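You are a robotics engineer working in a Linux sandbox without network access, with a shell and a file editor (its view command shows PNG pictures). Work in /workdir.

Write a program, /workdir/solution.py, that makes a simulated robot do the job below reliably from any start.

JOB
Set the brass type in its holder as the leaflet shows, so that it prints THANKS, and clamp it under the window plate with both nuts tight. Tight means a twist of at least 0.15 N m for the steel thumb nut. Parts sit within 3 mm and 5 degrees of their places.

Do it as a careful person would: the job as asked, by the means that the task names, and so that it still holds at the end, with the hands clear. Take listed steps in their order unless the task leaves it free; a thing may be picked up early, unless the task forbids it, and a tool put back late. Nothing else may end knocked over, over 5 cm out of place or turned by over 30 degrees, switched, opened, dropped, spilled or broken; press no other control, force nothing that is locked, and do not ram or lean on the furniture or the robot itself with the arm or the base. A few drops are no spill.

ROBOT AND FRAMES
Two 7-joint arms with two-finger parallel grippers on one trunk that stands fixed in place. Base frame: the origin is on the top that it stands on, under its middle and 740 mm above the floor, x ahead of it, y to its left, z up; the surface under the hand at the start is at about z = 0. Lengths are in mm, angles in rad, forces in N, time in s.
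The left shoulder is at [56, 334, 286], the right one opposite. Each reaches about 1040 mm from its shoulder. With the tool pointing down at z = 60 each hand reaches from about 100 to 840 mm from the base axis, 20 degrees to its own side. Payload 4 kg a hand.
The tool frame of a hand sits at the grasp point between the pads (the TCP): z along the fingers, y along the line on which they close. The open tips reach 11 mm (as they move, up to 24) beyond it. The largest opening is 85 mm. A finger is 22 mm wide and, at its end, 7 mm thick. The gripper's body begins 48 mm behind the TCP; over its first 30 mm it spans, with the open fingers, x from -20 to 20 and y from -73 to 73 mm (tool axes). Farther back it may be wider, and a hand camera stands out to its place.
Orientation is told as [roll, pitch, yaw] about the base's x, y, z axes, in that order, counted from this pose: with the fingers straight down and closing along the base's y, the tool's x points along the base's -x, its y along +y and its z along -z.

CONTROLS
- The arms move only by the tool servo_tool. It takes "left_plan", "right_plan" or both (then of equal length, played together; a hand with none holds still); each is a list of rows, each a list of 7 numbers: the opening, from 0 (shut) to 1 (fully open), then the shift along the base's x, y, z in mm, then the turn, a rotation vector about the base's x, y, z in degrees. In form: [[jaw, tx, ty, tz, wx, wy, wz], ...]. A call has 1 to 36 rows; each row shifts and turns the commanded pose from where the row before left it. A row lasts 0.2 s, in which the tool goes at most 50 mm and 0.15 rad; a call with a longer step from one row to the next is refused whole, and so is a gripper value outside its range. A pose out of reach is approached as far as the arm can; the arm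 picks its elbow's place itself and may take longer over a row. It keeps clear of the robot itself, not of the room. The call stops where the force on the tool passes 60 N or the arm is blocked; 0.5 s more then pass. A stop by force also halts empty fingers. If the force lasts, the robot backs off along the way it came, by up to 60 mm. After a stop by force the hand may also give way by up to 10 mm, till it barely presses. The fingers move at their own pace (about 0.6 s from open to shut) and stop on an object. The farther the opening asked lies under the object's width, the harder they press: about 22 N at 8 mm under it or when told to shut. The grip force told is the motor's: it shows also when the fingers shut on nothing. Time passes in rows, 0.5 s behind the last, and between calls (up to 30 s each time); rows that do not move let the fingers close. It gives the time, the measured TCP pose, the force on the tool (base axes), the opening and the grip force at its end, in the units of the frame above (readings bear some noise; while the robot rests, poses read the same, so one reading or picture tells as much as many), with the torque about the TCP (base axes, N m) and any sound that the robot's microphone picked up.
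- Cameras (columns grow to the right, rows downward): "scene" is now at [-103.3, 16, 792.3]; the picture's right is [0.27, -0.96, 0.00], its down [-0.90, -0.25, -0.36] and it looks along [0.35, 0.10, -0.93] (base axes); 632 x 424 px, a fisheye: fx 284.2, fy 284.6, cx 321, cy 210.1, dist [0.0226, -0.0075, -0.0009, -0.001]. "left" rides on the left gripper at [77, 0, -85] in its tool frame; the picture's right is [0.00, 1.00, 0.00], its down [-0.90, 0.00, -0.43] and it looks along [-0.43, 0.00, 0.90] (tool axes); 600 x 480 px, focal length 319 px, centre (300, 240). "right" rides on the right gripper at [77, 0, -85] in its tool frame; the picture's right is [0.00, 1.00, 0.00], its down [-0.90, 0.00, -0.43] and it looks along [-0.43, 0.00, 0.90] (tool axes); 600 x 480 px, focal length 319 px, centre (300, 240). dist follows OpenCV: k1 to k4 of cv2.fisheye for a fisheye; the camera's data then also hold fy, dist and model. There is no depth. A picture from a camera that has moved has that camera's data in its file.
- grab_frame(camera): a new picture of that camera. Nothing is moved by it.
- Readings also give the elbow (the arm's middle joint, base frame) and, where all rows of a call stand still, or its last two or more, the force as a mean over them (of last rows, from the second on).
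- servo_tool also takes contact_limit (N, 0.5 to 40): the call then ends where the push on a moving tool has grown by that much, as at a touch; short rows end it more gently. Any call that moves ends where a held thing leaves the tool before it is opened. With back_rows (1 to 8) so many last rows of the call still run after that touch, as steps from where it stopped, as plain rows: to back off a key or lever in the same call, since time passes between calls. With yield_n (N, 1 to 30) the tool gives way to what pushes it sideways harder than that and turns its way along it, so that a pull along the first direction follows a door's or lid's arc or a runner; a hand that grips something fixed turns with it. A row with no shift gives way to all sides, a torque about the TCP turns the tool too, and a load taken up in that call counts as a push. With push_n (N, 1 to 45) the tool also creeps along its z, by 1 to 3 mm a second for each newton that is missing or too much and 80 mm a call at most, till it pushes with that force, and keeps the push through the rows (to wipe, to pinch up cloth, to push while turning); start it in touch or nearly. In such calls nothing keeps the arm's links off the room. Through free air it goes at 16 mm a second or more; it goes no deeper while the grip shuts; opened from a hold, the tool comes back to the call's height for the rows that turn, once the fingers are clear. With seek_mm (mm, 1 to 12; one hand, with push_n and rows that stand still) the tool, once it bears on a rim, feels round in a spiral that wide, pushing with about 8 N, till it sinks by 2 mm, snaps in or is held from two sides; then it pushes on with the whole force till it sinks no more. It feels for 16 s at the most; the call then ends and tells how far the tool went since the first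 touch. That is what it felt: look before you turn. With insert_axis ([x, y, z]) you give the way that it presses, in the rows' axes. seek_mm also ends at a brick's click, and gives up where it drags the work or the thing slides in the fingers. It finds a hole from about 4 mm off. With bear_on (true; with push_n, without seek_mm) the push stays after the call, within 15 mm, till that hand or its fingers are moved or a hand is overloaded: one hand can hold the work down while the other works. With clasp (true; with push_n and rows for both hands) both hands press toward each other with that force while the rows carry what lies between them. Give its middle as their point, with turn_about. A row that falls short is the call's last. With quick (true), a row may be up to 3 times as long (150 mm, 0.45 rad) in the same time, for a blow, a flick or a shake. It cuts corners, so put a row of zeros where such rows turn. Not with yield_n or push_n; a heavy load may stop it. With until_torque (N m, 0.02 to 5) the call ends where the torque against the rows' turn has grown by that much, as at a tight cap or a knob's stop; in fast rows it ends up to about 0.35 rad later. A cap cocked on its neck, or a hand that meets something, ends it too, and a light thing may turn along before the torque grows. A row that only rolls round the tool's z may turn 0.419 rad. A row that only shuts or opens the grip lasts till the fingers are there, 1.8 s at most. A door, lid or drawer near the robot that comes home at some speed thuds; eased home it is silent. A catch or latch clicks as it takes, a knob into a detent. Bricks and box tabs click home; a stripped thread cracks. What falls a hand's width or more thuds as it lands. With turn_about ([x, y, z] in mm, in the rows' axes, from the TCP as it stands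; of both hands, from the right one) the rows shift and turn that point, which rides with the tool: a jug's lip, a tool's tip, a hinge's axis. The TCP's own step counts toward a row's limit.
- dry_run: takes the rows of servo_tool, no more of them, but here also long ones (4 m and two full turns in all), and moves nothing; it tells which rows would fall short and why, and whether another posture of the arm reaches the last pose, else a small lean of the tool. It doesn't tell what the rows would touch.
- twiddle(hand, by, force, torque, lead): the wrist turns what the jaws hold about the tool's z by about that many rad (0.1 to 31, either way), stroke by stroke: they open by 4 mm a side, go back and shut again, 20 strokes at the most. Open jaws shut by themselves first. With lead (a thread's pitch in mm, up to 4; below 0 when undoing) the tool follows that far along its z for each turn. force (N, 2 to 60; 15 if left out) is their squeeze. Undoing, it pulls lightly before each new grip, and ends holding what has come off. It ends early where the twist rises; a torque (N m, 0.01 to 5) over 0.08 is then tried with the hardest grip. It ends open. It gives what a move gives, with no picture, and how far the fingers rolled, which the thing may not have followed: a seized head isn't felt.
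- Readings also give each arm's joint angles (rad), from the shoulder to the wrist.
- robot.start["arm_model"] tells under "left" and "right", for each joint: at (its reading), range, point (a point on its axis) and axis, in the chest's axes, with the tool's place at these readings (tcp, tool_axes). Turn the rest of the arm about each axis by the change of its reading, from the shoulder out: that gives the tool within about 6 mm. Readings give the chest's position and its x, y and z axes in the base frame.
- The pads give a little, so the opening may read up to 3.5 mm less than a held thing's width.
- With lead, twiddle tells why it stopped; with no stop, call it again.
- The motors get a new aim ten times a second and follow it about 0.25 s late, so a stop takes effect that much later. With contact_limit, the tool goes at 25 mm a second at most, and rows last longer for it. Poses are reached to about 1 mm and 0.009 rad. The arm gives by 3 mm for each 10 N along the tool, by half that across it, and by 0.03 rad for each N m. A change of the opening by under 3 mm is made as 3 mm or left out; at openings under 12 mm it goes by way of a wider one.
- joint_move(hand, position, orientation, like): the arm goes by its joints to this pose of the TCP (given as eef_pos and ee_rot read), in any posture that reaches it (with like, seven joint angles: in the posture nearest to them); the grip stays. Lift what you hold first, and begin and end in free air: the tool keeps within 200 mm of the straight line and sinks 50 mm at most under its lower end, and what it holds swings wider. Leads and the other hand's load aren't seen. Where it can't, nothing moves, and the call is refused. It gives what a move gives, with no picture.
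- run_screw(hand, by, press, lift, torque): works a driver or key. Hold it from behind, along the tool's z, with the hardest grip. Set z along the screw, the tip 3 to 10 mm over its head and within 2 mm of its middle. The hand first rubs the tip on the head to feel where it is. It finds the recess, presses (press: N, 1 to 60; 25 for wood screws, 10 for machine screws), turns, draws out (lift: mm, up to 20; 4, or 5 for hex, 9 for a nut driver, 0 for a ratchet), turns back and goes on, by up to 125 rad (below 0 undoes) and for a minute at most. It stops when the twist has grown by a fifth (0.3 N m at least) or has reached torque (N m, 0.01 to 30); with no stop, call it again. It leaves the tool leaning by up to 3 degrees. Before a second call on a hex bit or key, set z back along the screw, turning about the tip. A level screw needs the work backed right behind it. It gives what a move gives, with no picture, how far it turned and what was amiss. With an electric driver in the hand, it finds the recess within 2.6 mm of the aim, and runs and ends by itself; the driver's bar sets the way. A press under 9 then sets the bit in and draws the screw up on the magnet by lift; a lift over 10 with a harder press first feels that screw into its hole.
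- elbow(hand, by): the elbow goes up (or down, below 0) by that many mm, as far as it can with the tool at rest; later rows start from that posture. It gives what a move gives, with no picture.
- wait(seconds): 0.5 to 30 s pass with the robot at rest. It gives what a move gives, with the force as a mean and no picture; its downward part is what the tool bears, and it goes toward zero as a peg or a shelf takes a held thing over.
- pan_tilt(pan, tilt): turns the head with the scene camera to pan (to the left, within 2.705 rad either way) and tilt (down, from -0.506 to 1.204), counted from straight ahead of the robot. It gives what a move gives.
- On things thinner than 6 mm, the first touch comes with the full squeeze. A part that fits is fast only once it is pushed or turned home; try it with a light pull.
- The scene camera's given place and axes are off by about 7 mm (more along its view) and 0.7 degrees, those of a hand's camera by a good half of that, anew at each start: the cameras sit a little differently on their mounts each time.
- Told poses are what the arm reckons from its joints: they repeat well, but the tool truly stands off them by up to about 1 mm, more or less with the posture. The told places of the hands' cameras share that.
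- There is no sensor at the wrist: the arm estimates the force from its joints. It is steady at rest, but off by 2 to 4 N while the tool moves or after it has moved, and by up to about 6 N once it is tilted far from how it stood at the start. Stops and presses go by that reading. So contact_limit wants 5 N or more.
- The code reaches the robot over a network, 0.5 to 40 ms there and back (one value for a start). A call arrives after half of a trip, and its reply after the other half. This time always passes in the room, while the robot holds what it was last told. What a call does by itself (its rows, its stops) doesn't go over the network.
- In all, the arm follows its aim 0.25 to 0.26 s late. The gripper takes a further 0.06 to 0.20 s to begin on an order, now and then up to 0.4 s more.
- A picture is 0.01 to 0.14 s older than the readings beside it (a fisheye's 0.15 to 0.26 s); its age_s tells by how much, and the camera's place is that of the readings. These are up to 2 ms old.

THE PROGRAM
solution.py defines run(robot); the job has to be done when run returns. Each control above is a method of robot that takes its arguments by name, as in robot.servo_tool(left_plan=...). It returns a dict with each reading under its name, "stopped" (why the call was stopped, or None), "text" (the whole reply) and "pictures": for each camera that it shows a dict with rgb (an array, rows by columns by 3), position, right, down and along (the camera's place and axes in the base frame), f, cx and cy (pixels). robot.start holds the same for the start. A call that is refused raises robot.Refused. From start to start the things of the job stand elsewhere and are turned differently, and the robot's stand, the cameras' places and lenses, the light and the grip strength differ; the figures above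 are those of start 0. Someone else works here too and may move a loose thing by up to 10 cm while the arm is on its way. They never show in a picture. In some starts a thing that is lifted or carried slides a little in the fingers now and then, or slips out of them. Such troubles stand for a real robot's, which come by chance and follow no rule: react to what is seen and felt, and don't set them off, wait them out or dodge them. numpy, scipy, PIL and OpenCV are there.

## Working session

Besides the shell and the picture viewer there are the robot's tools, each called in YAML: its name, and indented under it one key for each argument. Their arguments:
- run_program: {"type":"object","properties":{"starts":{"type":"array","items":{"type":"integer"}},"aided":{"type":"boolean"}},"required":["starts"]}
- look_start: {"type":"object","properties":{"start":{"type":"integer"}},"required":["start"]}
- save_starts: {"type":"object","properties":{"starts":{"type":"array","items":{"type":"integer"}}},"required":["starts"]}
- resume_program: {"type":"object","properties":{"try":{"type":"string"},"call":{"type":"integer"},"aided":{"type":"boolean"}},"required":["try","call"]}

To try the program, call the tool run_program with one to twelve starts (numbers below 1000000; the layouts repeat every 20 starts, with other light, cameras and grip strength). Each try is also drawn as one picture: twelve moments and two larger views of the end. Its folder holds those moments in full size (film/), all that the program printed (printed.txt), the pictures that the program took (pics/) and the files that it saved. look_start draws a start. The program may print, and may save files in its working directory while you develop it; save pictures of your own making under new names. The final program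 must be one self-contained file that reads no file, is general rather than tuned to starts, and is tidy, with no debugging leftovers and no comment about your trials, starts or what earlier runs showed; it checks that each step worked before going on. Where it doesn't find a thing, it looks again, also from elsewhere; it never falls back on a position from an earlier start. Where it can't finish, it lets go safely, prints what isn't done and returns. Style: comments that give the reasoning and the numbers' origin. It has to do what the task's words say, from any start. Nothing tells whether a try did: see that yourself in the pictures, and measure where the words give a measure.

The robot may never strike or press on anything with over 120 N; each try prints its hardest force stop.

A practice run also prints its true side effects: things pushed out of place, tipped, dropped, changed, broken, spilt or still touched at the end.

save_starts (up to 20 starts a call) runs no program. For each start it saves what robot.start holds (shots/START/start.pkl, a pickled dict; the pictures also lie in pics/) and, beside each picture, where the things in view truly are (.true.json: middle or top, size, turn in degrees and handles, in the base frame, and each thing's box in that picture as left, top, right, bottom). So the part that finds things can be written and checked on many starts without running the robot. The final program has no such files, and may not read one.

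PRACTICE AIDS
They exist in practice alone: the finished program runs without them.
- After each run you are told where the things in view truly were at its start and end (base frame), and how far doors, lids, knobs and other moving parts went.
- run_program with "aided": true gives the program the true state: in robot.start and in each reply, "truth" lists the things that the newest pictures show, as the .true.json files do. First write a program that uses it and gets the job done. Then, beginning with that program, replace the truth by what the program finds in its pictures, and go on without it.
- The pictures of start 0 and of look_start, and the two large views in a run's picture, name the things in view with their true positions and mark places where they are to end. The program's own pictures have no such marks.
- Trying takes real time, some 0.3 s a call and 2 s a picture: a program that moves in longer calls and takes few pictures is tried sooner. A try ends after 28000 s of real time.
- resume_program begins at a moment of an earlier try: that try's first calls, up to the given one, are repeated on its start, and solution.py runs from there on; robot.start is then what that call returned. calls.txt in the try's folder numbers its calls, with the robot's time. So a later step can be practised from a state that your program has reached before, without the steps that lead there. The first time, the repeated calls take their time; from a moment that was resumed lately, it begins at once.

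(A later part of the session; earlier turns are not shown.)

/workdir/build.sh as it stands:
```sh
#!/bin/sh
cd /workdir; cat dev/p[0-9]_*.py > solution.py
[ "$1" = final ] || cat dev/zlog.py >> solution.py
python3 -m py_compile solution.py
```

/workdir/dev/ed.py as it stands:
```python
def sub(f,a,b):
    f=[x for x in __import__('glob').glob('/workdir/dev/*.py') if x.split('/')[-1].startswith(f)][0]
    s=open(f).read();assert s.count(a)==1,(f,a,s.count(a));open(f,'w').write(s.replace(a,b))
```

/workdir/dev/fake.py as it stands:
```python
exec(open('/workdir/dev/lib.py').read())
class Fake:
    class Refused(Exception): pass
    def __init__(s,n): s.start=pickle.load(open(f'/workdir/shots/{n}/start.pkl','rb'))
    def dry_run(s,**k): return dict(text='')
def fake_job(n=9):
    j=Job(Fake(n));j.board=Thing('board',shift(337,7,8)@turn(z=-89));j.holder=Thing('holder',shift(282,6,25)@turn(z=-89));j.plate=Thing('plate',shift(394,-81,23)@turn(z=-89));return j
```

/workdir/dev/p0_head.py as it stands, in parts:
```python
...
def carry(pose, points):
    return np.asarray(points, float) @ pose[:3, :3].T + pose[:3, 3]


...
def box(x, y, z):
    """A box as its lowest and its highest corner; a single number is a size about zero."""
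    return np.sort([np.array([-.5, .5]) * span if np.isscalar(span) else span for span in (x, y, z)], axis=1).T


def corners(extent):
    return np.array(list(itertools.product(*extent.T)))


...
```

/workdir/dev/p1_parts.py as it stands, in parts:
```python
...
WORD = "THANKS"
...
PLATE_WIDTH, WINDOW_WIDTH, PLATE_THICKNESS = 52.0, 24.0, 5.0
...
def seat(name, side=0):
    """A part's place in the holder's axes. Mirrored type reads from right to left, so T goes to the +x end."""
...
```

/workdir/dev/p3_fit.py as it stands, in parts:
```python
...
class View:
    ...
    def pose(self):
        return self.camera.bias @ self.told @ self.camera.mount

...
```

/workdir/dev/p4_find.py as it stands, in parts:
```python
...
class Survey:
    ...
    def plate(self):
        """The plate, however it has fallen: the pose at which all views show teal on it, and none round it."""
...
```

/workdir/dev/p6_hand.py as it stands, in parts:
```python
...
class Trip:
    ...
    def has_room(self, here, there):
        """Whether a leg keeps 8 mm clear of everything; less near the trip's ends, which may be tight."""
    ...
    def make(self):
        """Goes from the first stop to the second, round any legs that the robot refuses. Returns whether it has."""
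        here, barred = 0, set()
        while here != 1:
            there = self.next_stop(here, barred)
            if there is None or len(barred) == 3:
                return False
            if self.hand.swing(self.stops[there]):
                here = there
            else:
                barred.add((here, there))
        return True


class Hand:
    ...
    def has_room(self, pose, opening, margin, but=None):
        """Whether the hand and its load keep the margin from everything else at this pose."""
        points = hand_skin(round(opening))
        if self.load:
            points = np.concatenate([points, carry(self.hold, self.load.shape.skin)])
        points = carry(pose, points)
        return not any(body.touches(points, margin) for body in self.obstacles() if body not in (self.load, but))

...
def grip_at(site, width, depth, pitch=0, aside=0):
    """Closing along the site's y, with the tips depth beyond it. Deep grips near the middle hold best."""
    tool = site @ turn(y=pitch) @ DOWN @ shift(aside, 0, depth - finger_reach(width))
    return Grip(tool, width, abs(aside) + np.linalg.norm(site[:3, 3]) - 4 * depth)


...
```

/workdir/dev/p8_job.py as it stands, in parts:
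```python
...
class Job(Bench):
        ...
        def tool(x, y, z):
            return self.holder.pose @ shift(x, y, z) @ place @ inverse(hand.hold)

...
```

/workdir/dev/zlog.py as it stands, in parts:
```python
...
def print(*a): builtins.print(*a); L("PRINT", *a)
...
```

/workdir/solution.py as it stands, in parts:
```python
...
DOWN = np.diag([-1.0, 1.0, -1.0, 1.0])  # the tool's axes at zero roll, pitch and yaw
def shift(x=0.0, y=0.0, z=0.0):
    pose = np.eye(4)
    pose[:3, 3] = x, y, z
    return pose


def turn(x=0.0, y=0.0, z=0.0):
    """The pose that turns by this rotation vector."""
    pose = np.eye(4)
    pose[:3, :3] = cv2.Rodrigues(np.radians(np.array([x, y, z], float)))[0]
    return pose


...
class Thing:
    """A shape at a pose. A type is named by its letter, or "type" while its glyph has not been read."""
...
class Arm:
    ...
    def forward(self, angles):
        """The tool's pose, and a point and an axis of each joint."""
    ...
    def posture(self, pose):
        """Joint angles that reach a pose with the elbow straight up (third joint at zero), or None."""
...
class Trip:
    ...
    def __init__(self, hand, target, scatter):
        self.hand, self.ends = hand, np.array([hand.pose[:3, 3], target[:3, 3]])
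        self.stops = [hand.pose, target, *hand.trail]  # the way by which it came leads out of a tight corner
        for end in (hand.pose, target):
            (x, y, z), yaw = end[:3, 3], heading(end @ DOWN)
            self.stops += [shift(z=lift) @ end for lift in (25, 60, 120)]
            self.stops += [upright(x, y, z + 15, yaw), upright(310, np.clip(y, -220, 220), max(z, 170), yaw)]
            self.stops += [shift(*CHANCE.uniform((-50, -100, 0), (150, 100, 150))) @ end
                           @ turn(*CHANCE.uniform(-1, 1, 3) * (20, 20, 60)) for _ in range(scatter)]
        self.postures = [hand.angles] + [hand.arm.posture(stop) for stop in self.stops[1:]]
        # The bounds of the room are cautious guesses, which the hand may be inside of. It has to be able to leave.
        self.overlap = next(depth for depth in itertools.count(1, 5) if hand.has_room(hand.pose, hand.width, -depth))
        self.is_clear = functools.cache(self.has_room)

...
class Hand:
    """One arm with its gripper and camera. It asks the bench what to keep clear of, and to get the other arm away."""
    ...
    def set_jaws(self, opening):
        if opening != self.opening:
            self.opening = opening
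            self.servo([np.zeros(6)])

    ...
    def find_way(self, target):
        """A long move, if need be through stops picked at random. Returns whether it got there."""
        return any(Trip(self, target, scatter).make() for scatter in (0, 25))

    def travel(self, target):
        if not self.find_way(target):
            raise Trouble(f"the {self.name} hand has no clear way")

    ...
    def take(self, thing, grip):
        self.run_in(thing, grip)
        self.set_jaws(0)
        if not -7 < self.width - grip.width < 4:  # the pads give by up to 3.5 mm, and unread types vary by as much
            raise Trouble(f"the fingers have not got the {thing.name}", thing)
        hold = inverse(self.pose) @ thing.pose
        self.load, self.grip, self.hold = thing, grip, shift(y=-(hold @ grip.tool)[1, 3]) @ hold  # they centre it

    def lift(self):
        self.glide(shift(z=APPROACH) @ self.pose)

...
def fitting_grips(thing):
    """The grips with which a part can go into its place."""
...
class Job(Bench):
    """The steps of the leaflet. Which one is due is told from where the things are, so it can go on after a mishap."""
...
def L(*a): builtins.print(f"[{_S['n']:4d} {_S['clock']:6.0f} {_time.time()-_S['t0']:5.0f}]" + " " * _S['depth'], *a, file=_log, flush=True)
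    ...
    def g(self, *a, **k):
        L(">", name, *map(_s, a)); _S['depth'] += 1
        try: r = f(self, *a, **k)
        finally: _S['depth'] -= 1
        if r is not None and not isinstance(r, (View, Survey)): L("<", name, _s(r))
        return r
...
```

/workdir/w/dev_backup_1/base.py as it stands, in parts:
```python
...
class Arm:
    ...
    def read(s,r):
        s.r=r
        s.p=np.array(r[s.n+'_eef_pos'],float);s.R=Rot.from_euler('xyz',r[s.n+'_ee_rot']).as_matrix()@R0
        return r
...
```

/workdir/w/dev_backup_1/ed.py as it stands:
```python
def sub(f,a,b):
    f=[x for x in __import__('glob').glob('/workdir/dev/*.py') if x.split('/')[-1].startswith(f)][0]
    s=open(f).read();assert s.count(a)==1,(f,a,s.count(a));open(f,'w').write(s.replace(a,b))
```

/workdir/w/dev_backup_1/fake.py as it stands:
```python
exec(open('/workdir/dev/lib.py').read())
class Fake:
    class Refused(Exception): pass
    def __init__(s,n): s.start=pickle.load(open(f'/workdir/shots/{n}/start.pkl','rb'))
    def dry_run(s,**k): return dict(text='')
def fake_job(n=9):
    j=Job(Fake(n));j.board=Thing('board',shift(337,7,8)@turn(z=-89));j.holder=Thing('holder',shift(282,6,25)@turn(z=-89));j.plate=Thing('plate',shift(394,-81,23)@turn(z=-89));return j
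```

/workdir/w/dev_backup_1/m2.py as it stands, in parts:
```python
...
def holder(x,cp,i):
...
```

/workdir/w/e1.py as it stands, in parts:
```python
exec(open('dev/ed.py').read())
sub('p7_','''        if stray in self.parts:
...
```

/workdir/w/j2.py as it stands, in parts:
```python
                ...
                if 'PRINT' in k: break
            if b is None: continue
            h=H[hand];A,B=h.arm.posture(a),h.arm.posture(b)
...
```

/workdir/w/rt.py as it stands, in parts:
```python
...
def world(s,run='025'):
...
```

```bash
cd /workdir; sed -i "s/if b is None: continue/if b is None or hand is None: continue/" w/j2.py; python3 w/j2.py
```

```text
025_start11/ r     [ 82  43   0 113  71  46  35] [  79   46    0  113   79   45 -149] up end 88 max 88 lean 43 45 45 slerp 1 z 84 69
025_start11/ r     [ 79  44   0 113  80  46  31] [  84   45    0  114   75   47 -151] up end 92 max 92 lean 47 47 45 slerp 1 z 86 69
025_start11/ r     [  83   43    0  113   73   46 -146] [  28   43    0  123 -103   40  -20] up end 89 max 89 lean 44 45 45 slerp 44 z 85 69
025_start11/ r     [ 35  37   0 120 -92  28 143] [ 87  45   0 113  72  48  30] up end 82 max 82 lean 37 45 45 slerp 36 z 87 69
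025_start11/ r     [ 80  38   0 111  57  40  50] [  86   54    0  113   87   60 -165] up end 93 max 93 lean 33 60 60 slerp 17 z 84 68
025_start11/ r     [ 77  43   0 112  76  44  37] [  84   45    0  114   75   46 -150] up end 89 max 89 lean 44 45 45 slerp 180 z 86 69
025_start11/ r     [ 82  42   0 113  72  46  35] [  79   46    0  112   79   45 -149] up end 88 max 88 lean 43 45 45 slerp 1 z 85 69
025_start11/ r     [ 79  44   0 113  80  47  31] [  85   46    0  114   76   47 -151] up end 93 max 93 lean 47 47 46 slerp 180 z 86 69
025_start11/ r     [  83   42    0  114   75   46 -149] [  28   43    0  124 -105   40  -18] up end 89 max 89 lean 44 45 45 slerp 45 z 85 69
025_start11/ r     [ 35  36   0 117 -80  28 129] [ 87  45   0 114  73  48  28] up end 79 max 79 lean 34 45 45 slerp 32 z 88 69
025_start11/ r     [ 80  38   0 111  57  40  52] [  86   55    0  113   88   60 -166] up end 93 max 93 lean 33 60 60 slerp 18 z 84 68
025_start11/ r     [  77   42    0  113   79   43 -145] [ 87  45   0 114  73  47  29] up end 88 max 88 lean 44 45 45 slerp 1 z 86 68
025_start11/ r     [ 44  55   0  70 -20  80 -34] [  85   53    0  113   87   60 -164] up end 90 max 90 lean 31 60 60 slerp 40 z 82 75
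025_start13/ l     [ 83  47   0  82  14  59 -57] [ 64  45   0  88  20  42 102] up end 23 max 23 lean 14 15 15 slerp 4 z 77 72
025_start14/ r     [ 45  71   0  40 -30 101 139] [88 53  0 89 59 55 49] up end 89 max 89 lean 44 45 45 slerp 31 z 85 69
025_start14/ l     [ 15  52   0  91 -10  83  -8] [  57   50    0   99   23   73 -163] up end 92 max 92 lean 47 47 45 slerp 24 z 86 69
025_start14/ l     [ 16  41   0 103  -9  66 -10] [  60   60    0   89   26   87 -166] up end 91 max 91 lean 32 60 60 slerp 27 z 82 74
025_start16/ l     [ 87  47   0  81   9  63 112] [ 63  37   0 116 -29  -3  27] up end 34 max 34 lean 14 30 30 slerp 3 z 76 72
026_start0/l l mul [ 83  35   0 112   8  56 137] [ 66  36   0 114 -77  12  98] up end 24 max 25 lean 23 30 30 slerp 8 z 84 88
026_start11/ l REF [ 16  32   0 128 -71  31 -39] [  -3   51    0  138  -92   60 -170] up end 90 max 90 lean 31 60 60 slerp 180 z 82 83
026_start14/ l REF [-24  40   0 137 -63  47  -3] [  57   48    0   99   24   75 -162] up end 91 max 91 lean 46 47 45 slerp 45 z 80 87
026_start4/l r REF [ 62  29   0 131  44  38  32] [ -33   53    0  136  -62   55 -171] up end 86 max 86 lean 27 60 60 slerp 177 z 82 75
027_start1/l r REF [ -16   52    0  138  -80   57 -169] [ 10  30   0 133 -72  31 -33] up end 90 max 90 lean 60 60 30 slerp 180 z 77 81
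027_start1/l r     [ 59  42   0 100  19  65  20] [  60   66    0   72   26   97 -160] up end 91 max 91 lean 31 60 60 slerp 179 z 81 68
027_start13/ r mul [  54   57    0   75   22   89 -157] [ 23  40   0 126 -99  41 -20] up end 91 max 93 lean 46 48 45 slerp 45 z 90 86
027_start13/ r mul [ 63  23   0 136  13  34 -44] [  4  31   0 130 -64  34 -36] up end 26 max 26 lean 15 30 30 slerp 5 z 78 79
027_start13/ r mul [  79   51    0  111   38   74 -167] [  3  31   0 130 -63  34 -36] up end 90 max 90 lean 60 60 30 slerp 44 z 97 81
027_start13/ l mul [ 43  39   0 109 -65  24 -73] [  60   70    0   59   27  106 -156] up end 91 max 91 lean 30 60 60 slerp 34 z 80 76
027_start15/ r mul [ 72  26   0 126   3  28  16] [ 31  35   0 108 -12  54  67] up end 20 max 20 lean 2 18 18 slerp 5 z 79 86
027_start15/ r REF [58 43  0 99 17 67 20] [ -15   52    0  136  -79   58 -171] up end 92 max 92 lean 32 60 60 slerp 177 z 80 76
027_start15/ r REF [ 31  23   0 114  -7  55  31] [ -11   53    0  136  -84   59 -170] up end 68 max 70 lean 12 60 60 slerp 179 z 141 76
027_start17/ r     [ 57  19   0 138  40  21  95] [ 58  39   0  97   1  43 122] up end 14 max 14 lean 15 15 1 slerp 4 z 96 75
027_start17/ r mul [66 57  0 63 12 85 21] [ 45  77   0  41 -40 108 138] up end 88 max 88 lean 28 60 60 slerp 21 z 83 83
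027_start17/ l     [  55   52    0   67  -10   68 -139] [  56   58    0   56    0   66 -146] up end 10 max 10 lean 11 11 1 slerp 0 z 86 68
027_start4/l r     [ 42  37   0 100 -10  52  54] [ 32  34   0 110   0  35  58] up end 11 max 11 lean 12 12 0 slerp 0 z 85 67
027_start6/l l     [ 76  25   0 127  -6  30 125] [  64   41    0  104   14   63 -164] up end 27 max 27 lean 4 30 30 slerp 179 z 82 80
027_start6/l r mul [  65   60    0   69   18   92 -162] [ 14  38   0 133 -94  43 -13] up end 90 max 93 lean 45 50 45 slerp 49 z 80 87
027_start6/l r mul [-25  33   0 139 -43  49  16] [ 24  24   0 130   0  26  96] up end 44 max 44 lean 44 44 0 slerp 8 z 102 79
027_start6/l l mul [ 86  34   0 108  10  37 -88] [57 46  0 83  1 66  2] up end 21 max 21 lean 6 15 15 slerp 5 z 74 80
027_start7/l r mul [50 57  0 64 -4 90 -6] [ -31   53    0  137  -65   55 -169] up end 92 max 92 lean 32 61 60 slerp 175 z 87 74
027_start7/l r REF [  56   47    0  102   22   72 -166] [ 65  44   0 111  19  69  11] up end 89 max 89 lean 44 45 45 slerp 180 z 81 87
027_start7/l r     [ 82  40   0  97  13  45 -90] [  58   45    0   87  -18   39 -121] up end 24 max 24 lean 9 15 15 slerp 0 z 74 73
027_start9/l r mul [  55   28    0  115    1   37 -145] [  58   52    0   69    8   73 -151] up end 15 max 15 lean 1 15 15 slerp 1 z 98 87
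027_start9/l l     [  50   30    0  117   19   28 -158] [  49   46    0   85    0   50 -141] up end 11 max 11 lean 11 11 0 slerp 2 z 83 67
027_start9/l r REF [ 12  53   0  99 -34  81 163] [ 13  32   0 128 -69  31 -39] up end 89 max 91 lean 59 59 30 slerp 177 z 98 80
027_start9/l r mul [  59   69    0   63   27  103 -157] [ -8  28   0 140 -64  33 -21] up end 90 max 94 lean 60 60 30 slerp 47 z 76 80
```

```bash
cd /workdir; cat > w/e.py <<'E'
exec(open('dev/ed.py').read())
sub('p6_', '''        for end in (hand.pose, target):
''', '''        goal = hand.arm.posture(target)
        if goal is not None:  # with a load, the robot refuses some wide turns that it makes in parts
            self.stops += [hand.arm.forward(between)[0] for between in np.linspace(hand.angles, goal, 4)[1:-1]]
        for end in (hand.pose, target):
''')
E
python3 w/e.py
cat > dev/x_jm.py <<'E'


def _run(robot):
    job = Job(robot); h = job.hands[1]; h.make_way(); h.set_jaws(40)
    def un(s): return shift(*s[:3]) @ turn(s[3], s[4], 0) @ turn(z=s[5]) @ DOWN
    nut = Thing('nut', shift(280.3, -201.8, 13)); g = fitting_grips(nut)[0]
    h.travel(nut.pose @ g.tool @ shift(z=-45)); h.take(nut, g); h.lift()
    _sw = Hand.swing
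    def sw(self, P):
        a0 = np.degrees(self.angles).round(); t0 = _S['clock']; ok = _sw(self, P)
        L('   swing', ok, a0, np.degrees(self.arm.posture(P)).round(), np.degrees(self.angles).round(), round(_S['clock'] - t0, 1)); return ok
    Hand.swing = sw
    for a, b in (([312.5, -82.2, 81.28, -31.63, 0.27, -90.67], [340, -136.89, 76.06, 59.97, 0.16, -90.15]),
                 ([321, -137.2, 76.81, 59.48, 0.63, -90.4], [360, -118.77, 80.88, 30.03, -0.28, 89.72]),
                 ([311.7, -150.5, 80.98, -43.92, 1.46, 85.6], [240, -163.39, 86.93, -45.28, -0.22, -90]),
                 ([298.2, -102.2, 98.24, 28.1, 51.96, -28.24], [380, -97.19, 80.16, 30.1, -0.1, 90.22]),
                 ([300.1, -150.2, 81.94, -19.03, -18.32, -46.43], [300, -218.31, 75.13, 59.81, -0.24, -89.99])):
        L('to start', h.find_way(un(a))); L('to goal', h.find_way(un(b)))
E
./build.sh; cat dev/x_jm.py >> solution.py
```

```text
(no output)
```

run_program:
  starts: [35]
  aided: true

```text
start 35: the program ran to its end; ended at 110 s after 38 calls; force stops 0; side effects: type nut1 is still touched; picture: runs/029_start35/film.png
truly, at the start (base frame, mm): type holder middle [234.0, -15.0, 24.0], turned -90.0 degrees; brass letter t type middle [424.0, -42.0, 20.0], turned -61.0 degrees; brass letter a type middle [319.0, 279.0, 20.0], turned -40.0 degrees; brass letter n type middle [294.0, 71.0, 20.0], turned -129.0 degrees; brass letter k type middle [397.0, 39.0, 20.0], turned 86.0 degrees; brass letter s type middle [260.0, 262.0, 20.0], turned -69.0 degrees; window plate middle [344.0, -105.0, 21.0], turned -90.0 degrees; steel thumb nut middle [81.0, -91.0, 5.0], turned 54.0 degrees; steel thumb nut middle [280.0, -202.0, 13.0], turned -70.0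 degrees; stamp leaflet middle [571.0, -24.0, 133.0], turned -90.0 degrees; brass letter y type middle [379.0, 170.0, 20.0], turned -89.0 degrees; type project board middle [289.0, -15.0, 9.0], turned -90.0 degrees; floral paper pad middle [569.0, 520.0, 14.0], turned -97.0 degrees; script paper pad middle [574.0, 525.0, 5.0], turned -86.0 degrees; brass letter l type middle [184.0, 176.0, 20.0], turned -86.0 degrees
truly, at the end (base frame, mm): type holder middle [234.0, -15.0, 24.0], turned -90.0 degrees; brass letter t type middle [424.0, -42.0, 20.0], turned -61.0 degrees; brass letter h type middle [95.0, -24.0, 12.0], turned 164.0 degrees; brass letter a type middle [319.0, 279.0, 20.0], turned -40.0 degrees; brass letter n type middle [294.0, 71.0, 20.0], turned -129.0 degrees; brass letter k type middle [397.0, 39.0, 20.0], turned 86.0 degrees; brass letter s type middle [260.0, 262.0, 20.0], turned -69.0 degrees; window plate middle [344.0, -105.0, 21.0], turned -90.0 degrees; steel thumb nut middle [81.0, -91.0, 5.0], turned 54.0 degrees; steel thumb nut middle [300.0, -200.0, 64.0], turned -170.0 degrees; type project board middle [289.0, -15.0, 9.0], turned -90.0 degrees; stamp leaflet middle [571.0, -24.0, 133.0], turned -90.0 degrees; brass letter y type middle [379.0, 170.0, 20.0], turned -89.0 degrees; brass letter l type middle [184.0, 176.0, 20.0], turned -86.0 degrees
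```

```bash
cd /workdir; cut -c1-200 runs/029_start35/log.txt
```

```text
[   3      8     4] > take nut[ 280.3 -201.8   13.     0.     0.     0. ] grip[ 0.    0.   21.37  0.    0.    0.  ]w22.0
[   4      9     5]  glide [ 280.3  -201.8    59.37    0.      0.      0.  ] miss [ 0.6  -0.6  -0.03  0.    0.11 -0.29]  w40.7
[   5     11     6]  glide [ 280.3  -201.8    34.37    0.      0.      0.  ] miss [ 1.    0.    0.17  0.    0.11 -0.29]  w40.7
[   7     13     9] glide [ 279.8  -202.5    79.2     0.      0.11   -0.23] miss [-0.2  0.3 -0.  -0.   0.   0. ]  w22.0
[   8     20    21]    swing True [ 28.  20.  -3. 139.   2.  21. 148.] [58. 43.  0. 99. 17. 67. 20.] [58. 43. -1. 99. 18. 67. 20.] 7.5
[   8     20    21] to start True
[   9     22    23]    swing True [58. 43. -1. 99. 18. 67. 20.] [58. 41.  0. 98. 17. 70. 22.] [57. 41. -1. 98. 17. 70. 21.] 1.1
[  10     22    23] REFUSED joint_move it found no way there; nothing moved
[  10     22    23]    swing False [57. 41. -1. 98. 17. 70. 21.] [ -15.   52.    0.  135.  -79.   58. -171.] [57. 41. -1. 98. 17. 70. 21.] 0.0
[  11     30    33]    swing True [57. 41. -1. 98. 17. 70. 21.] [   9.   49.    0.  123.  -47.   61. -107.] [  10.   49.    1.  123.  -48.   62. -107.] 7.9
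[  12     34    39]    swing True [  10.   49.    1.  123.  -48.   62. -107.] [ -15.   52.    0.  135.  -79.   58. -171.] [ -15.   53.    1.  136.  -80.   59. -171.] 4.0
[  12     34    39] trip right [312.7  -82.3   80.9  -31.51   0.26 -90.47] [ 340.   -136.89   76.06   59.97    0.16  -90.15] 16 swings 4 overlap 1 True
[  12     34    39] to goal True
[  13     34    40]    swing True [ -15.   53.    1.  136.  -80.   59. -171.] [ -16.   52.    0.  139.  -80.   57. -168.] [ -15.   53.    1.  139.  -81.   58. -168.] 1.0
[  13     34    40] to start True
[  14     39    46]    swing True [ -15.   53.    1.  139.  -81.   58. -168.] [   9.   50.    0.  123.  -47.   61. -107.] [   9.   50.    0.  123.  -47.   61. -107.] 4.2
[  15     43    51]    swing True [   9.   50.    0.  123.  -47.   61. -107.] [ 10.  30.   0. 133. -72.  31. -33.] [ 10.  30.  -1. 133. -71.  31. -35.] 4.5
[  15     43    51] trip right [ 321.   -137.7    76.3    59.6     0.35  -90.53] [ 360.   -118.77   80.88   30.03   -0.28   89.72] 18 swings 2 overlap 1 True
[  15     43    51] to goal True
[  16     49    57]    swing True [ 10.  30.  -1. 133. -71.  31. -35.] [  35.   26.    0.  119.   -0.   35. -125.] [  36.   26.    2.  119.   -2.   35. -124.] 5.7
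[  17     52    62]    swing True [  36.   26.    2.  119.   -2.   35. -124.] [  57.   47.    0.  102.   22.   72. -166.] [  57.   47.    1.  102.   22.   72. -165.] 3.3
[  17     52    62] trip right [ 360.4  -118.8    80.8    29.79   -0.23   89.75] [ 311.7  -150.5    80.98  -43.92    1.46   85.6 ] 18 swings 2 overlap 1 True
[  17     52    62] to start True
[  18     52    62] REFUSED joint_move it found no way there; nothing moved
[  18     52    62]    swing False [  57.   47.    1.  102.   22.   72. -165.] [ 65.  44.   0. 111.  19.  69.  11.] [  57.   47.    1.  102.   22.   72. -165.] 0.0
[  19     59    69]    swing True [  57.   47.    1.  102.   22.   72. -165.] [ 62.  45.   0. 108.  20.  70. -48.] [ 62.  45.  -0. 108.  20.  69. -48.] 6.8
[  20     63    73]    swing True [ 62.  45.  -0. 108.  20.  69. -48.] [ 65.  44.   0. 111.  19.  69.  11.] [ 64.  44.  -1. 111.  19.  69.  10.] 3.6
[  20     63    73] trip right [ 311.5  -150.7    80.7   -43.93    1.2    85.81] [ 240.   -163.39   86.93  -45.28   -0.22  -90.  ] 18 swings 3 overlap 1 True
[  20     63    73] to goal True
[  21     63    73] REFUSED joint_move it found no way there; nothing moved
[  21     63    73]    swing False [ 64.  44.  -1. 111.  19.  69.  10.] [ 12.  53.   0.  99. -34.  81. 163.] [ 64.  44.  -1. 111.  19.  69.  10.] 0.0
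[  22     69    82]    swing True [ 64.  44.  -1. 111.  19.  69.  10.] [ 30.  50.   0. 103. -17.  77. 112.] [ 28.  50.  -3. 103. -15.  76. 110.] 6.0
[  23     72    86]    swing True [ 28.  50.  -3. 103. -15.  76. 110.] [ 12.  53.   0.  99. -34.  81. 163.] [ 10.  54.  -3.  99. -32.  80. 160.] 3.2
[  23     72    86] trip right [ 240.5  -163.4    86.8   -45.21   -0.03  -90.36] [ 298.2  -102.2    98.24   28.1    51.96  -28.24] 18 swings 3 overlap 1 True
[  23     72    86] to start True
[  24     72    86] REFUSED joint_move it found no way there; nothing moved
[  24     72    86]    swing False [ 10.  54.  -3.  99. -32.  80. 160.] [ 13.  32.   0. 128. -69.  31. -39.] [ 10.  54.  -3.  99. -32.  80. 160.] 0.0
[  25     80    96]    swing True [ 10.  54.  -3.  99. -32.  80. 160.] [ 13.  39.   0. 119. -58.  48.  28.] [ 14.  39.   1. 119. -58.  49.  28.] 7.9
[  26     84   102]    swing True [ 14.  39.   1. 119. -58.  49.  28.] [ 13.  32.   0. 128. -69.  31. -39.] [ 14.  32.   0. 129. -70.  31. -39.] 4.1
[  26     84   102] trip right [ 298.5  -102.1    97.5    28.15   51.93  -28.53] [380.   -97.19  80.16  30.1   -0.1   90.22] 18 swings 3 overlap 1 True
[  26     84   102] to goal True
[  27     85   104]    swing True [ 14.  32.   0. 129. -70.  31. -39.] [ 14.  28.   0. 127. -62.  33. -47.] [ 13.  28.  -0. 127. -62.  33. -47.] 1.5
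[  28     91   112]    swing True [ 13.  28.  -0. 127. -62.  33. -47.] [ 62.  25.   0. 129.  39.  42.  38.] [ 61.  25.  -2. 129.  40.  43.  36.] 5.8
[  29     92   114]    swing True [ 61.  25.  -2. 129.  40.  43.  36.] [ 62.  29.   0. 130.  43.  38.  32.] [ 62.  29.  -1. 130.  44.  38.  32.] 1.0
[  29     92   114] trip right [379.5  -97.3   79.9   30.02  -0.14  90.22] [ 300.1  -150.2    81.94  -19.03  -18.32  -46.43] 18 swings 3 overlap 1 True
[  29     92   114] to start True
[  30     93   115]    swing True [ 62.  29.  -1. 130.  44.  38.  32.] [ 62.  25.   0. 129.  39.  42.  38.] [ 61.  25.  -3. 129.  40.  43.  36.] 1.2
[  31     93   116] REFUSED joint_move it found no way there; nothing moved
[  31     93   116]    swing False [ 61.  25.  -3. 129.  40.  43.  36.] [ -33.   53.    0.  136.  -62.   55. -171.] [ 61.  25.  -3. 129.  40.  43.  36.] 0.0
[  32     94   117]    swing True [ 61.  25.  -3. 129.  40.  43.  36.] [ 62.  25.   0. 129.  39.  42.  38.] [ 61.  25.  -3. 129.  40.  43.  36.] 1.0
[  33     94   117] REFUSED joint_move it found no way there; nothing moved
[  33     94   117]    swing False [ 61.  25.  -3. 129.  40.  43.  36.] [ -33.   53.    0.  136.  -62.   55. -171.] [ 61.  25.  -3. 129.  40.  43.  36.] 0.0
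[  34     96   120]    swing True [ 61.  25.  -3. 129.  40.  43.  36.] [ 62.  20.   0. 127.  35.  48.  44.] [ 61.  20.  -2. 127.  36.  48.  43.] 1.7
[  35     96   120] REFUSED joint_move it found no way there; nothing moved
[  35     96   120]    swing False [ 61.  20.  -2. 127.  36.  48.  43.] [ -33.   53.    0.  136.  -62.   55. -171.] [ 61.  20.  -2. 127.  36.  48.  43.] 0.0
[  35     96   120] trip right [ 300.1  -150.     81.7   -19.14  -18.28  -46.66] [ 300.   -218.31   75.13   59.81   -0.24  -89.99] 18 swings 6 overlap 1 False
[  36     96   121] REFUSED joint_move it found no way there; nothing moved
[  36     96   121]    swing False [ 61.  20.  -2. 127.  36.  48.  43.] [ -33.   53.    0.  136.  -62.   55. -171.] [ 61.  20.  -2. 127.  36.  48.  43.] 0.0
[  37    105   131]    swing True [ 61.  20.  -2. 127.  36.  48.  43.] [ -1.  42.   0. 133. -30.  53. -99.] [ -0.  41.   1. 133. -30.  54. -98.] 9.1
[  38    110   137]    swing True [ -0.  41.   1. 133. -30.  54. -98.] [ -33.   53.    0.  136.  -62.   55. -171.] [ -32.   53.    2.  136.  -62.   57. -170.] 4.5
[  38    110   137] trip right [ 300.   -149.7   141.8   -19.14  -18.28  -46.66] [ 300.   -218.31   75.13   59.81   -0.24  -89.99] 68 swings 3 overlap 1 True
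[  38    110   137] to goal True
```

```bash
cd /workdir; cat > w/e.py <<'E'
exec(open('dev/ed.py').read())
sub('p6_', '''        goal = hand.arm.posture(target)
        if goal is not None:  # with a load, the robot refuses some wide turns that it makes in parts
            self.stops += [hand.arm.forward(between)[0] for between in np.linspace(hand.angles, goal, 4)[1:-1]]
''', '')
sub('p6_', '''            else:
                barred.add((here, there))
''', '''            else:  # with a load, it refuses some wide turns that it will make in two halves
                barred.add((here, there))
                self.stops.append(self.hand.arm.forward((self.postures[here] + self.postures[there]) / 2)[0])
                self.postures.append(self.hand.arm.posture(self.stops[-1]))
''')
E
python3 w/e.py
cat > w/g2.py <<'E'
__name__='x';exec(open('/workdir/w/rt.py').read())
def un(s): return shift(*s[:3])@turn(s[3],s[4],0)@turn(z=s[5])
for s,run in ((15,'027'),(13,'027'),(6,'027')):
    L=open(f'/workdir/runs/027_start{s}/log.txt').read()
    for m in re.finditer(r'> lay_out plate\[(.*?)\]',L):
        j,R=world(s,'027');j.plate.pose=un(np.array(m.group(1).split(),float))
        j.parts=[p for p in j.parts if p.name not in WORD]+[Thing(l,j.holder.pose@seat(l)) for l in WORD]
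        out=[]
        bar, middle = (PLATE_WIDTH - WINDOW_WIDTH) / 2, (PLATE_WIDTH + WINDOW_WIDTH) / 4
        for side,roll in itertools.product((-1,1),(0,12,-12,18,-18,24,-24)):
            w=np.ptp(carry(turn(x=roll), corners(box(0, bar, PLATE_THICKNESS)))[:, 1])
            for depth in (5.5,4,3,2.5,2,1.5,0.8):
                g=grip_at(shift(0,0,-2.5)@shift(y=side*middle)@turn(x=roll),w,depth)
                h=j.hands[0];tool=j.plate.pose@g.tool
                o=[o for o in (w+12,w+6) if h.has_room(tool,w+3,1.1,but=None) and all(h.has_room(tool@shift(z=-b),o,1.2) for b in (0,10,25,45))]
                if o: out.append((side,roll,depth,round(o[0]-w)));break
        print(s,m.group(1),out)
E
python3 w/g2.py; grep -n "> take plate" -A4 runs/027_start13/log.txt runs/027_start6/log.txt | grep -v glide | cut -c1-210
```

```text
15 194.44 -14.67  23.    -0.01 -23.63 -89.95 [(-1, -18, 2, 12), (-1, -24, 3, 6)]
15 190.32 -15.41  22.25   0.04 -21.82 -90.06 [(-1, -12, 0.8, 6), (-1, -18, 2.5, 12), (-1, -24, 3, 6)]
15 192.88 -14.6   22.81  -0.01 -23.2  -89.94 [(-1, -18, 2.5, 12), (-1, -24, 3, 6)]
15 196.28 -15.49  23.51  -0.09 -25.19 -89.98 [(-1, -18, 1.5, 12), (-1, -24, 3, 6)]
15 191.93 -14.4   22.39  -0.06 -22.26 -89.95 [(-1, -18, 2.5, 12), (-1, -24, 3, 6)]
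15 188.5  -15.27  22.18   0.02 -20.84 -90.07 [(-1, -12, 0.8, 12), (-1, -18, 3, 12), (-1, -24, 3, 6)]
13 328.68 -65.23  23.4   -0.42  23.67 -88.46 [(1, 12, 0.8, 6), (1, 18, 2.5, 12), (1, 24, 4, 6)]
13 332.6  -65.05  21.61  -0.61  21.06 -88.48 [(1, 18, 2.5, 12), (1, 24, 2.5, 6)]
13 330.99 -64.96  22.49  -0.45  22.29 -88.46 [(1, 18, 2.5, 12), (1, 24, 3, 6)]
13 330.69 -65.34  22.43  -0.64  22.33 -88.5  [(1, 18, 2.5, 12), (1, 24, 3, 6)]
13 329.36 -65.29  23.42  -0.52  23.1  -88.47 [(1, 12, 0.8, 12), (1, 18, 3, 12), (1, 24, 4, 6)]
13 333.43 -66.9   22.27  -0.43  21.08 -88.47 [(1, 12, 0.8, 12), (1, 18, 3, 12), (1, 24, 3, 6)]
13 345.02 -65.89  12.51   0.15   0.14 -85.81 []
13 350.2  -64.82  12.79   0.04  -0.36 -88.31 []
6  185.9  -148.25   20.64    0.09  -18.89  -89.91 [(-1, -12, 0.8, 12), (-1, -18, 2.5, 12), (-1, -24, 1.5, 6), (1, 12, 0.8, 6), (1, 18, 3, 6), (1, 24, 4, 6)]
6  179.4  -148.9    12.09   -0.02    1.21  -88.35 []
6  179.53 -148.98   12.92    0.09   -0.15  -88.37 [(-1, 0, 0.8, 12)]
runs/027_start13/log.txt:312:[ 380    603   552]   > take plate[ 400.22 -145.23   22.91    0.15   -0.04  -88.51] grip[  0.     0.    12.65   0.     0.   180.  ]w52.0
runs/027_start13/log.txt-315-[ 384    607   556]  TRUTH window plate [400.0, -145.0, 21.0] -89.0 0 vs plate[ 400.22 -145.23   22.91    0.15   -0.04  -88.51]
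runs/027_start13/log.txt-316-[ 384    607   556]  fit plate[ 400.1  -145.07   22.96    0.26   -0.03  -88.51] by [-0.16 -0.12  0.05 -0.    0.11 -0.01] met 0.97 views [384]
--
runs/027_start13/log.txt:339:[ 424    691   625]   > take plate[328.66 -64.9   23.72  -0.43  23.16 -88.52] grip[ 0.   11.63 20.18 18.    0.    0.  ]w14.859876200006886
runs/027_start13/log.txt-342-[ 427    695   628] PRINT While trying to put the plate back: the fingers have not got the plate.
runs/027_start13/log.txt-343-[ 427    695   628] > recover plate[328.66 -64.9   23.72  -0.43  23.16 -88.52] False
--
runs/027_start13/log.txt:361:[ 461    776   686]   > take plate[332.46 -64.97  22.13  -0.53  20.8  -88.54] grip[ 0.   11.63 20.18 18.    0.    0.  ]w14.859876200006886
runs/027_start13/log.txt-364-[ 464    780   690] PRINT While trying to put the plate back: the fingers have not got the plate.
runs/027_start13/log.txt-365-[ 464    780   690] > recover plate[332.46 -64.97  22.13  -0.53  20.8  -88.54] True
--
runs/027_start13/log.txt:387:[ 499    848   744]   > take plate[330.94 -64.42  23.15  -0.33  22.23 -88.52] grip[ 0.   11.63 20.18 18.    0.    0.  ]w14.859876200006886
runs/027_start13/log.txt-390-[ 502    852   747] PRINT While trying to put the plate back: the fingers have not got the plate.
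runs/027_start13/log.txt-391-[ 502    852   747] > recover plate[330.94 -64.42  23.15  -0.33  22.23 -88.52] True
--
runs/027_start13/log.txt:417:[ 554    943   824]   > take plate[330.83 -65.35  22.81  -0.53  21.85 -88.45] grip[  0.    11.63  20.18  18.     0.   180.  ]w14.859876200006886
runs/027_start13/log.txt-420-[ 557    946   828] PRINT While trying to put the plate back: the fingers have not got the plate.
runs/027_start13/log.txt-421-[ 557    946   828] > recover plate[330.83 -65.35  22.81  -0.53  21.85 -88.45] True
--
runs/027_start13/log.txt:451:[ 610   1059   907]   > take plate[329.29 -64.85  23.31  -0.42  22.79 -88.59] grip[ 0.   12.31 18.08 18.    0.    0.  ]w14.859876200006886
runs/027_start13/log.txt-454-[ 613   1063   910] PRINT While trying to put the plate back: the fingers have not got the plate.
runs/027_start13/log.txt-455-[ 613   1063   910] > recover plate[329.29 -64.85  23.31  -0.42  22.79 -88.59] True
--
runs/027_start13/log.txt:477:[ 648   1145   966]   > take plate[333.36 -66.86  21.97  -0.55  20.68 -88.49] grip[ 0.   12.31 18.08 18.    0.    0.  ]w14.859876200006886
runs/027_start13/log.txt-480-[ 651   1149   969] PRINT While trying to put the plate back: the fingers have not got the plate.
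runs/027_start13/log.txt-481-[ 651   1149   969] > recover plate[333.36 -66.86  21.97  -0.55  20.68 -88.49] True
--
runs/027_start13/log.txt:544:[ 731   1282  1077]    > take plate[344.81 -65.89  12.83  -0.06   0.21 -85.85] grip[-20.    19.    21.36   0.     0.     0.  ]w14.0
runs/027_start13/log.txt-547-[ 734   1286  1080] PRINT While trying to lay the plate on: the fingers have not got the plate.
runs/027_start13/log.txt-548-[ 734   1286  1080] > recover plate[344.81 -65.89  12.83  -0.06   0.21 -85.85] True
--
runs/027_start13/log.txt:607:[ 813   1408  1181]    > take plate[350.48 -64.97  12.88   0.18  -0.33 -88.3 ] grip[-20.    19.    21.36   0.     0.   180.  ]w14.0
runs/027_start13/log.txt-611-[ 817   1413  1186]   > put_down [ 400.43 -145.34   23.      0.      0.    -88.56]
--
runs/027_start13/log.txt:649:[ 872   1520  1275]   > take plate[ 400.73 -145.59   23.17    0.13   -0.02  -88.73] grip[  0.     0.    12.65   0.     0.   180.  ]w52.0
runs/027_start13/log.txt-652-[ 876   1524  1280]  TRUTH window plate [401.0, -145.0, 21.0] -89.0 0 vs plate[ 400.73 -145.59   23.17    0.13   -0.02  -88.73]
runs/027_start13/log.txt-653-[ 876   1524  1280]  fit plate[ 401.18 -145.64   23.44    0.22   -0.04  -88.87] by [ 0.06  0.44  0.26  0.01  0.09 -0.14] met 0.99 views [876]
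--
runs/027_start6/log.txt:423:[ 502    838   771]   > take plate[ 344.9  -204.66   22.83    0.04   -0.01  -89.85] grip[  0.     0.    12.65   0.     0.   180.  ]w52.0
runs/027_start6/log.txt-426-[ 506    842   775]  TRUTH window plate [344.0, -205.0, 21.0] -90.0 0 vs plate[ 344.9  -204.66   22.83    0.04   -0.01  -89.85]
runs/027_start6/log.txt-427-[ 506    842   775]  fit plate[ 344.84 -204.61   22.67    0.06   -0.01  -89.87] by [-0.05 -0.06 -0.16 -0.    0.02 -0.02] met 0.99 views [506]
--
runs/027_start6/log.txt:450:[ 546    933   840]   > take plate[ 185.82 -148.55   21.     -0.08  -19.16  -89.9 ] grip[  0.   -11.63  20.18 -18.     0.     0.  ]w14.859876200006886
runs/027_start6/log.txt-453-[ 549    937   843] PRINT While trying to put the plate back: the fingers have not got the plate.
runs/027_start6/log.txt-454-[ 549    937   843] > recover plate[ 185.82 -148.55   21.     -0.08  -19.16  -89.9 ] False
--
runs/027_start6/log.txt:554:[ 664   1197  1026]    > take plate[ 179.48 -149.24   12.88    0.03   -0.17  -88.35] grip[  0.   -19.    21.36   0.     0.     0.  ]w14.0
runs/027_start6/log.txt-558-[ 668   1202  1031]   > put_down [ 344.72 -204.63   23.      0.      0.    -89.94]
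--
runs/027_start6/log.txt:596:[ 723   1331  1127]   > take plate[ 345.65 -204.74   23.02    0.02    0.1   -89.73] grip[  0.     0.    12.65   0.     0.   180.  ]w52.0
runs/027_start6/log.txt-599-[ 727   1335  1132]  TRUTH window plate [345.0, -205.0, 21.0] -90.0 0 vs plate[ 345.65 -204.74   23.02    0.02    0.1   -89.73]
runs/027_start6/log.txt-600-[ 727   1335  1132]  fit plate[ 345.93 -204.42   22.87   -0.05    0.1   -89.7 ] by [-0.32  0.28 -0.15  0.   -0.07  0.03] met 0.99 views [727]
```

```bash
cd /workdir; for f in runs/02[2-6]*/printed.txt; do echo "$f: $(grep -v '^Done' $f | sed 's/While trying to //' | tr '\n' '|' | cut -c1-420)"; done; grep -h "> lay_out plate" runs/02[2-6]*/log.txt | cut -c1-120
```

```text
runs/022_start4/printed.txt: 90|
runs/022_start9/printed.txt: 90|
runs/023_start5/printed.txt: hub True [ -2.  19. -38.  88.  12.  77. 142.] [ 53.  21.   0. 102.  -0.  57. -53.] 10.5|A60 True [ 51.  21.  -2. 102.   1.  57. -54.] [  79.   48.    0.  105.   84.   59. -148.] 5.5|B60 True [  80.   47.    1.  105.   83.   58. -148.] [ 74.  22.   0. 126.  55.  36.  59.] 11.1|hub True [ 72.  22.  -2. 126.  55.  36.  59.] [ 53.  21.   0. 102.  -0.  57. -53.] 6.3|C60 False [ 53.  21.   1. 102.  -0.  57. -53.] [ 108.   
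runs/024_start5/printed.txt: put [320.  20.  19.  -0. -90. 180.] ([320.0, 22.0, 19.0], 90.0, 90)|put [280.   120.    13.   127.28 127.28   0.  ] ([279.0, 120.0, 13.0], 151.0, 180)|(0, 0, 0, 0, 1.2) - 34.4 ([234.0, -166.0, 35.0], 61.0, 179) |(0.4, 0, 0, 0, 1.2) - 35.5 ([234.0, -166.0, 36.0], 61.0, 180) |(0, 0, 0, 15, 1.2) - 34.1 ([234.0, -165.0, 34.0], 75.0, 179) |(0, 0, 0, 0, 4) - 34.3 ([234.0, -165.0, 34.0], 61.0, 179) |
runs/024_start9/printed.txt: no flip|(0, 0, 0, 0, 1.2) touch 41.2 ([285.0, -95.0, 41.0], -115.0, 0) STUCK|(0.4, 0, 0, 0, 1.2) touch 41.2 ([285.0, -95.0, 41.0], -124.0, 0) STUCK|(0, 0, 0, 15, 1.2) touch 40.9 ([285.0, -95.0, 41.0], -109.0, 0) STUCK|(0, 0, 0, 0, 4) touch 41.0 ([284.0, -95.0, 41.0], -125.0, 0) STUCK|Traceback (most recent call last):|  File "solution.py", line 1657, in run|    try: _run(_R(robot))|         ~~~~^^^^^^^^^^^|  File "so
runs/025_start10/printed.txt: look round: the left hand has no clear way.|look round: the left hand has no clear way.|look round: the left hand has no clear way.|look round: the left hand has no clear way.|look round: the left hand has no clear way.|look round: the left hand has no clear way.|look round: the left hand has no clear way.|look round: the left hand has no clear way.|While withdrawing: the left hand has no clear way.|Not done: set the
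runs/025_start11/printed.txt: 
runs/025_start12/printed.txt: look round: the left hand has no clear way.|look round: the left hand has no clear way.|look round: the left hand has no clear way.|look round: the left hand has no clear way.|look round: the left hand has no clear way.|look round: the left hand has no clear way.|look round: the left hand has no clear way.|look round: the left hand has no clear way.|While withdrawing: the left hand has no clear way.|Not done: set the
runs/025_start13/printed.txt: set the T: the fingers have not got the T.|put the second nut on: there is no clear way to put the nut down.|put the second nut on: there is no clear way to put the nut down.|
runs/025_start14/printed.txt: set the H: there is no clear way to put the type down.|set the H: the fingers have not got the type.|set the H: the fingers have not got the type.|set the H: the fingers have not got the type.|set the H: the fingers have not got the type.|
runs/025_start15/printed.txt: put the first nut on: the nut has slipped out of the fingers.|
runs/025_start16/printed.txt: set the H: there is no clear way to put the H down.|set the H: there is no clear way to put the H down.|set the H: there is no clear way to put the H down.|put the first nut on: there is no clear way to put the nut down.|put the first nut on: there is no clear way to put the nut down.|
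runs/025_start17/printed.txt: 
runs/025_start18/printed.txt: put the first nut on: the nut has slipped out of the fingers.|put the second nut on: there is no clear way to put the nut down.|put the second nut on: there is no clear way to put the nut down.|put the second nut on: there is no clear way to put the nut down.|look round: the nut has slipped out of the fingers.|tighten the second nut: the nut is not on its stud.|tighten the second nut: the nut is not on its stud.|tigh
runs/025_start19/printed.txt: set the K: the fingers have not got the K.|put the first nut on: there is no clear way to put the nut down.|put the first nut on: there is no clear way to put the nut down.|put the first nut on: there is no clear way to put the nut down.|put the first nut on: there is no clear way to put the nut down.|put the first nut on: there is no clear way to put the nut down.|put the first nut on: there is no clear way to put t
runs/026_start0/printed.txt: set the T: the T has slipped out of the fingers.|put the first nut on: the fingers have met something on the way to the nut.|put the first nut on: the fingers have met something on the way to the nut.|put the first nut on: the fingers have met something on the way to the nut.|put the first nut on: the fingers have met something on the way to the nut.|put the second nut on: the nut is not where it was.|put the second 
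runs/026_start1/printed.txt: 
runs/026_start10/printed.txt: set the H: the H sits badly in the fingers.|lay the plate on: the plate has slipped out of the fingers.|put the first nut on: the nut has slipped out of the fingers.|put the second nut on: the nut has slipped out of the fingers.|
runs/026_start11/printed.txt: set the K: there is no clear way to put the type down.|
runs/026_start12/printed.txt: set the T: the fingers have not got the T.|
runs/026_start14/printed.txt: 
runs/026_start18/printed.txt: set the N: the N has slipped out of the fingers.|
runs/026_start19/printed.txt: set the S: the fingers have not got the S.|
runs/026_start2/printed.txt: set the A: the A has slipped out of the fingers.|put the second nut on: the nut has slipped out of the fingers.|
runs/026_start3/printed.txt: set the H: the H has slipped out of the fingers.|put the second nut on: the fingers have not got the nut.|
runs/026_start4/printed.txt: set the K: the K has slipped out of the fingers.|put the second nut on: the nut has slipped out of the fingers.|
runs/026_start5/printed.txt: 
```

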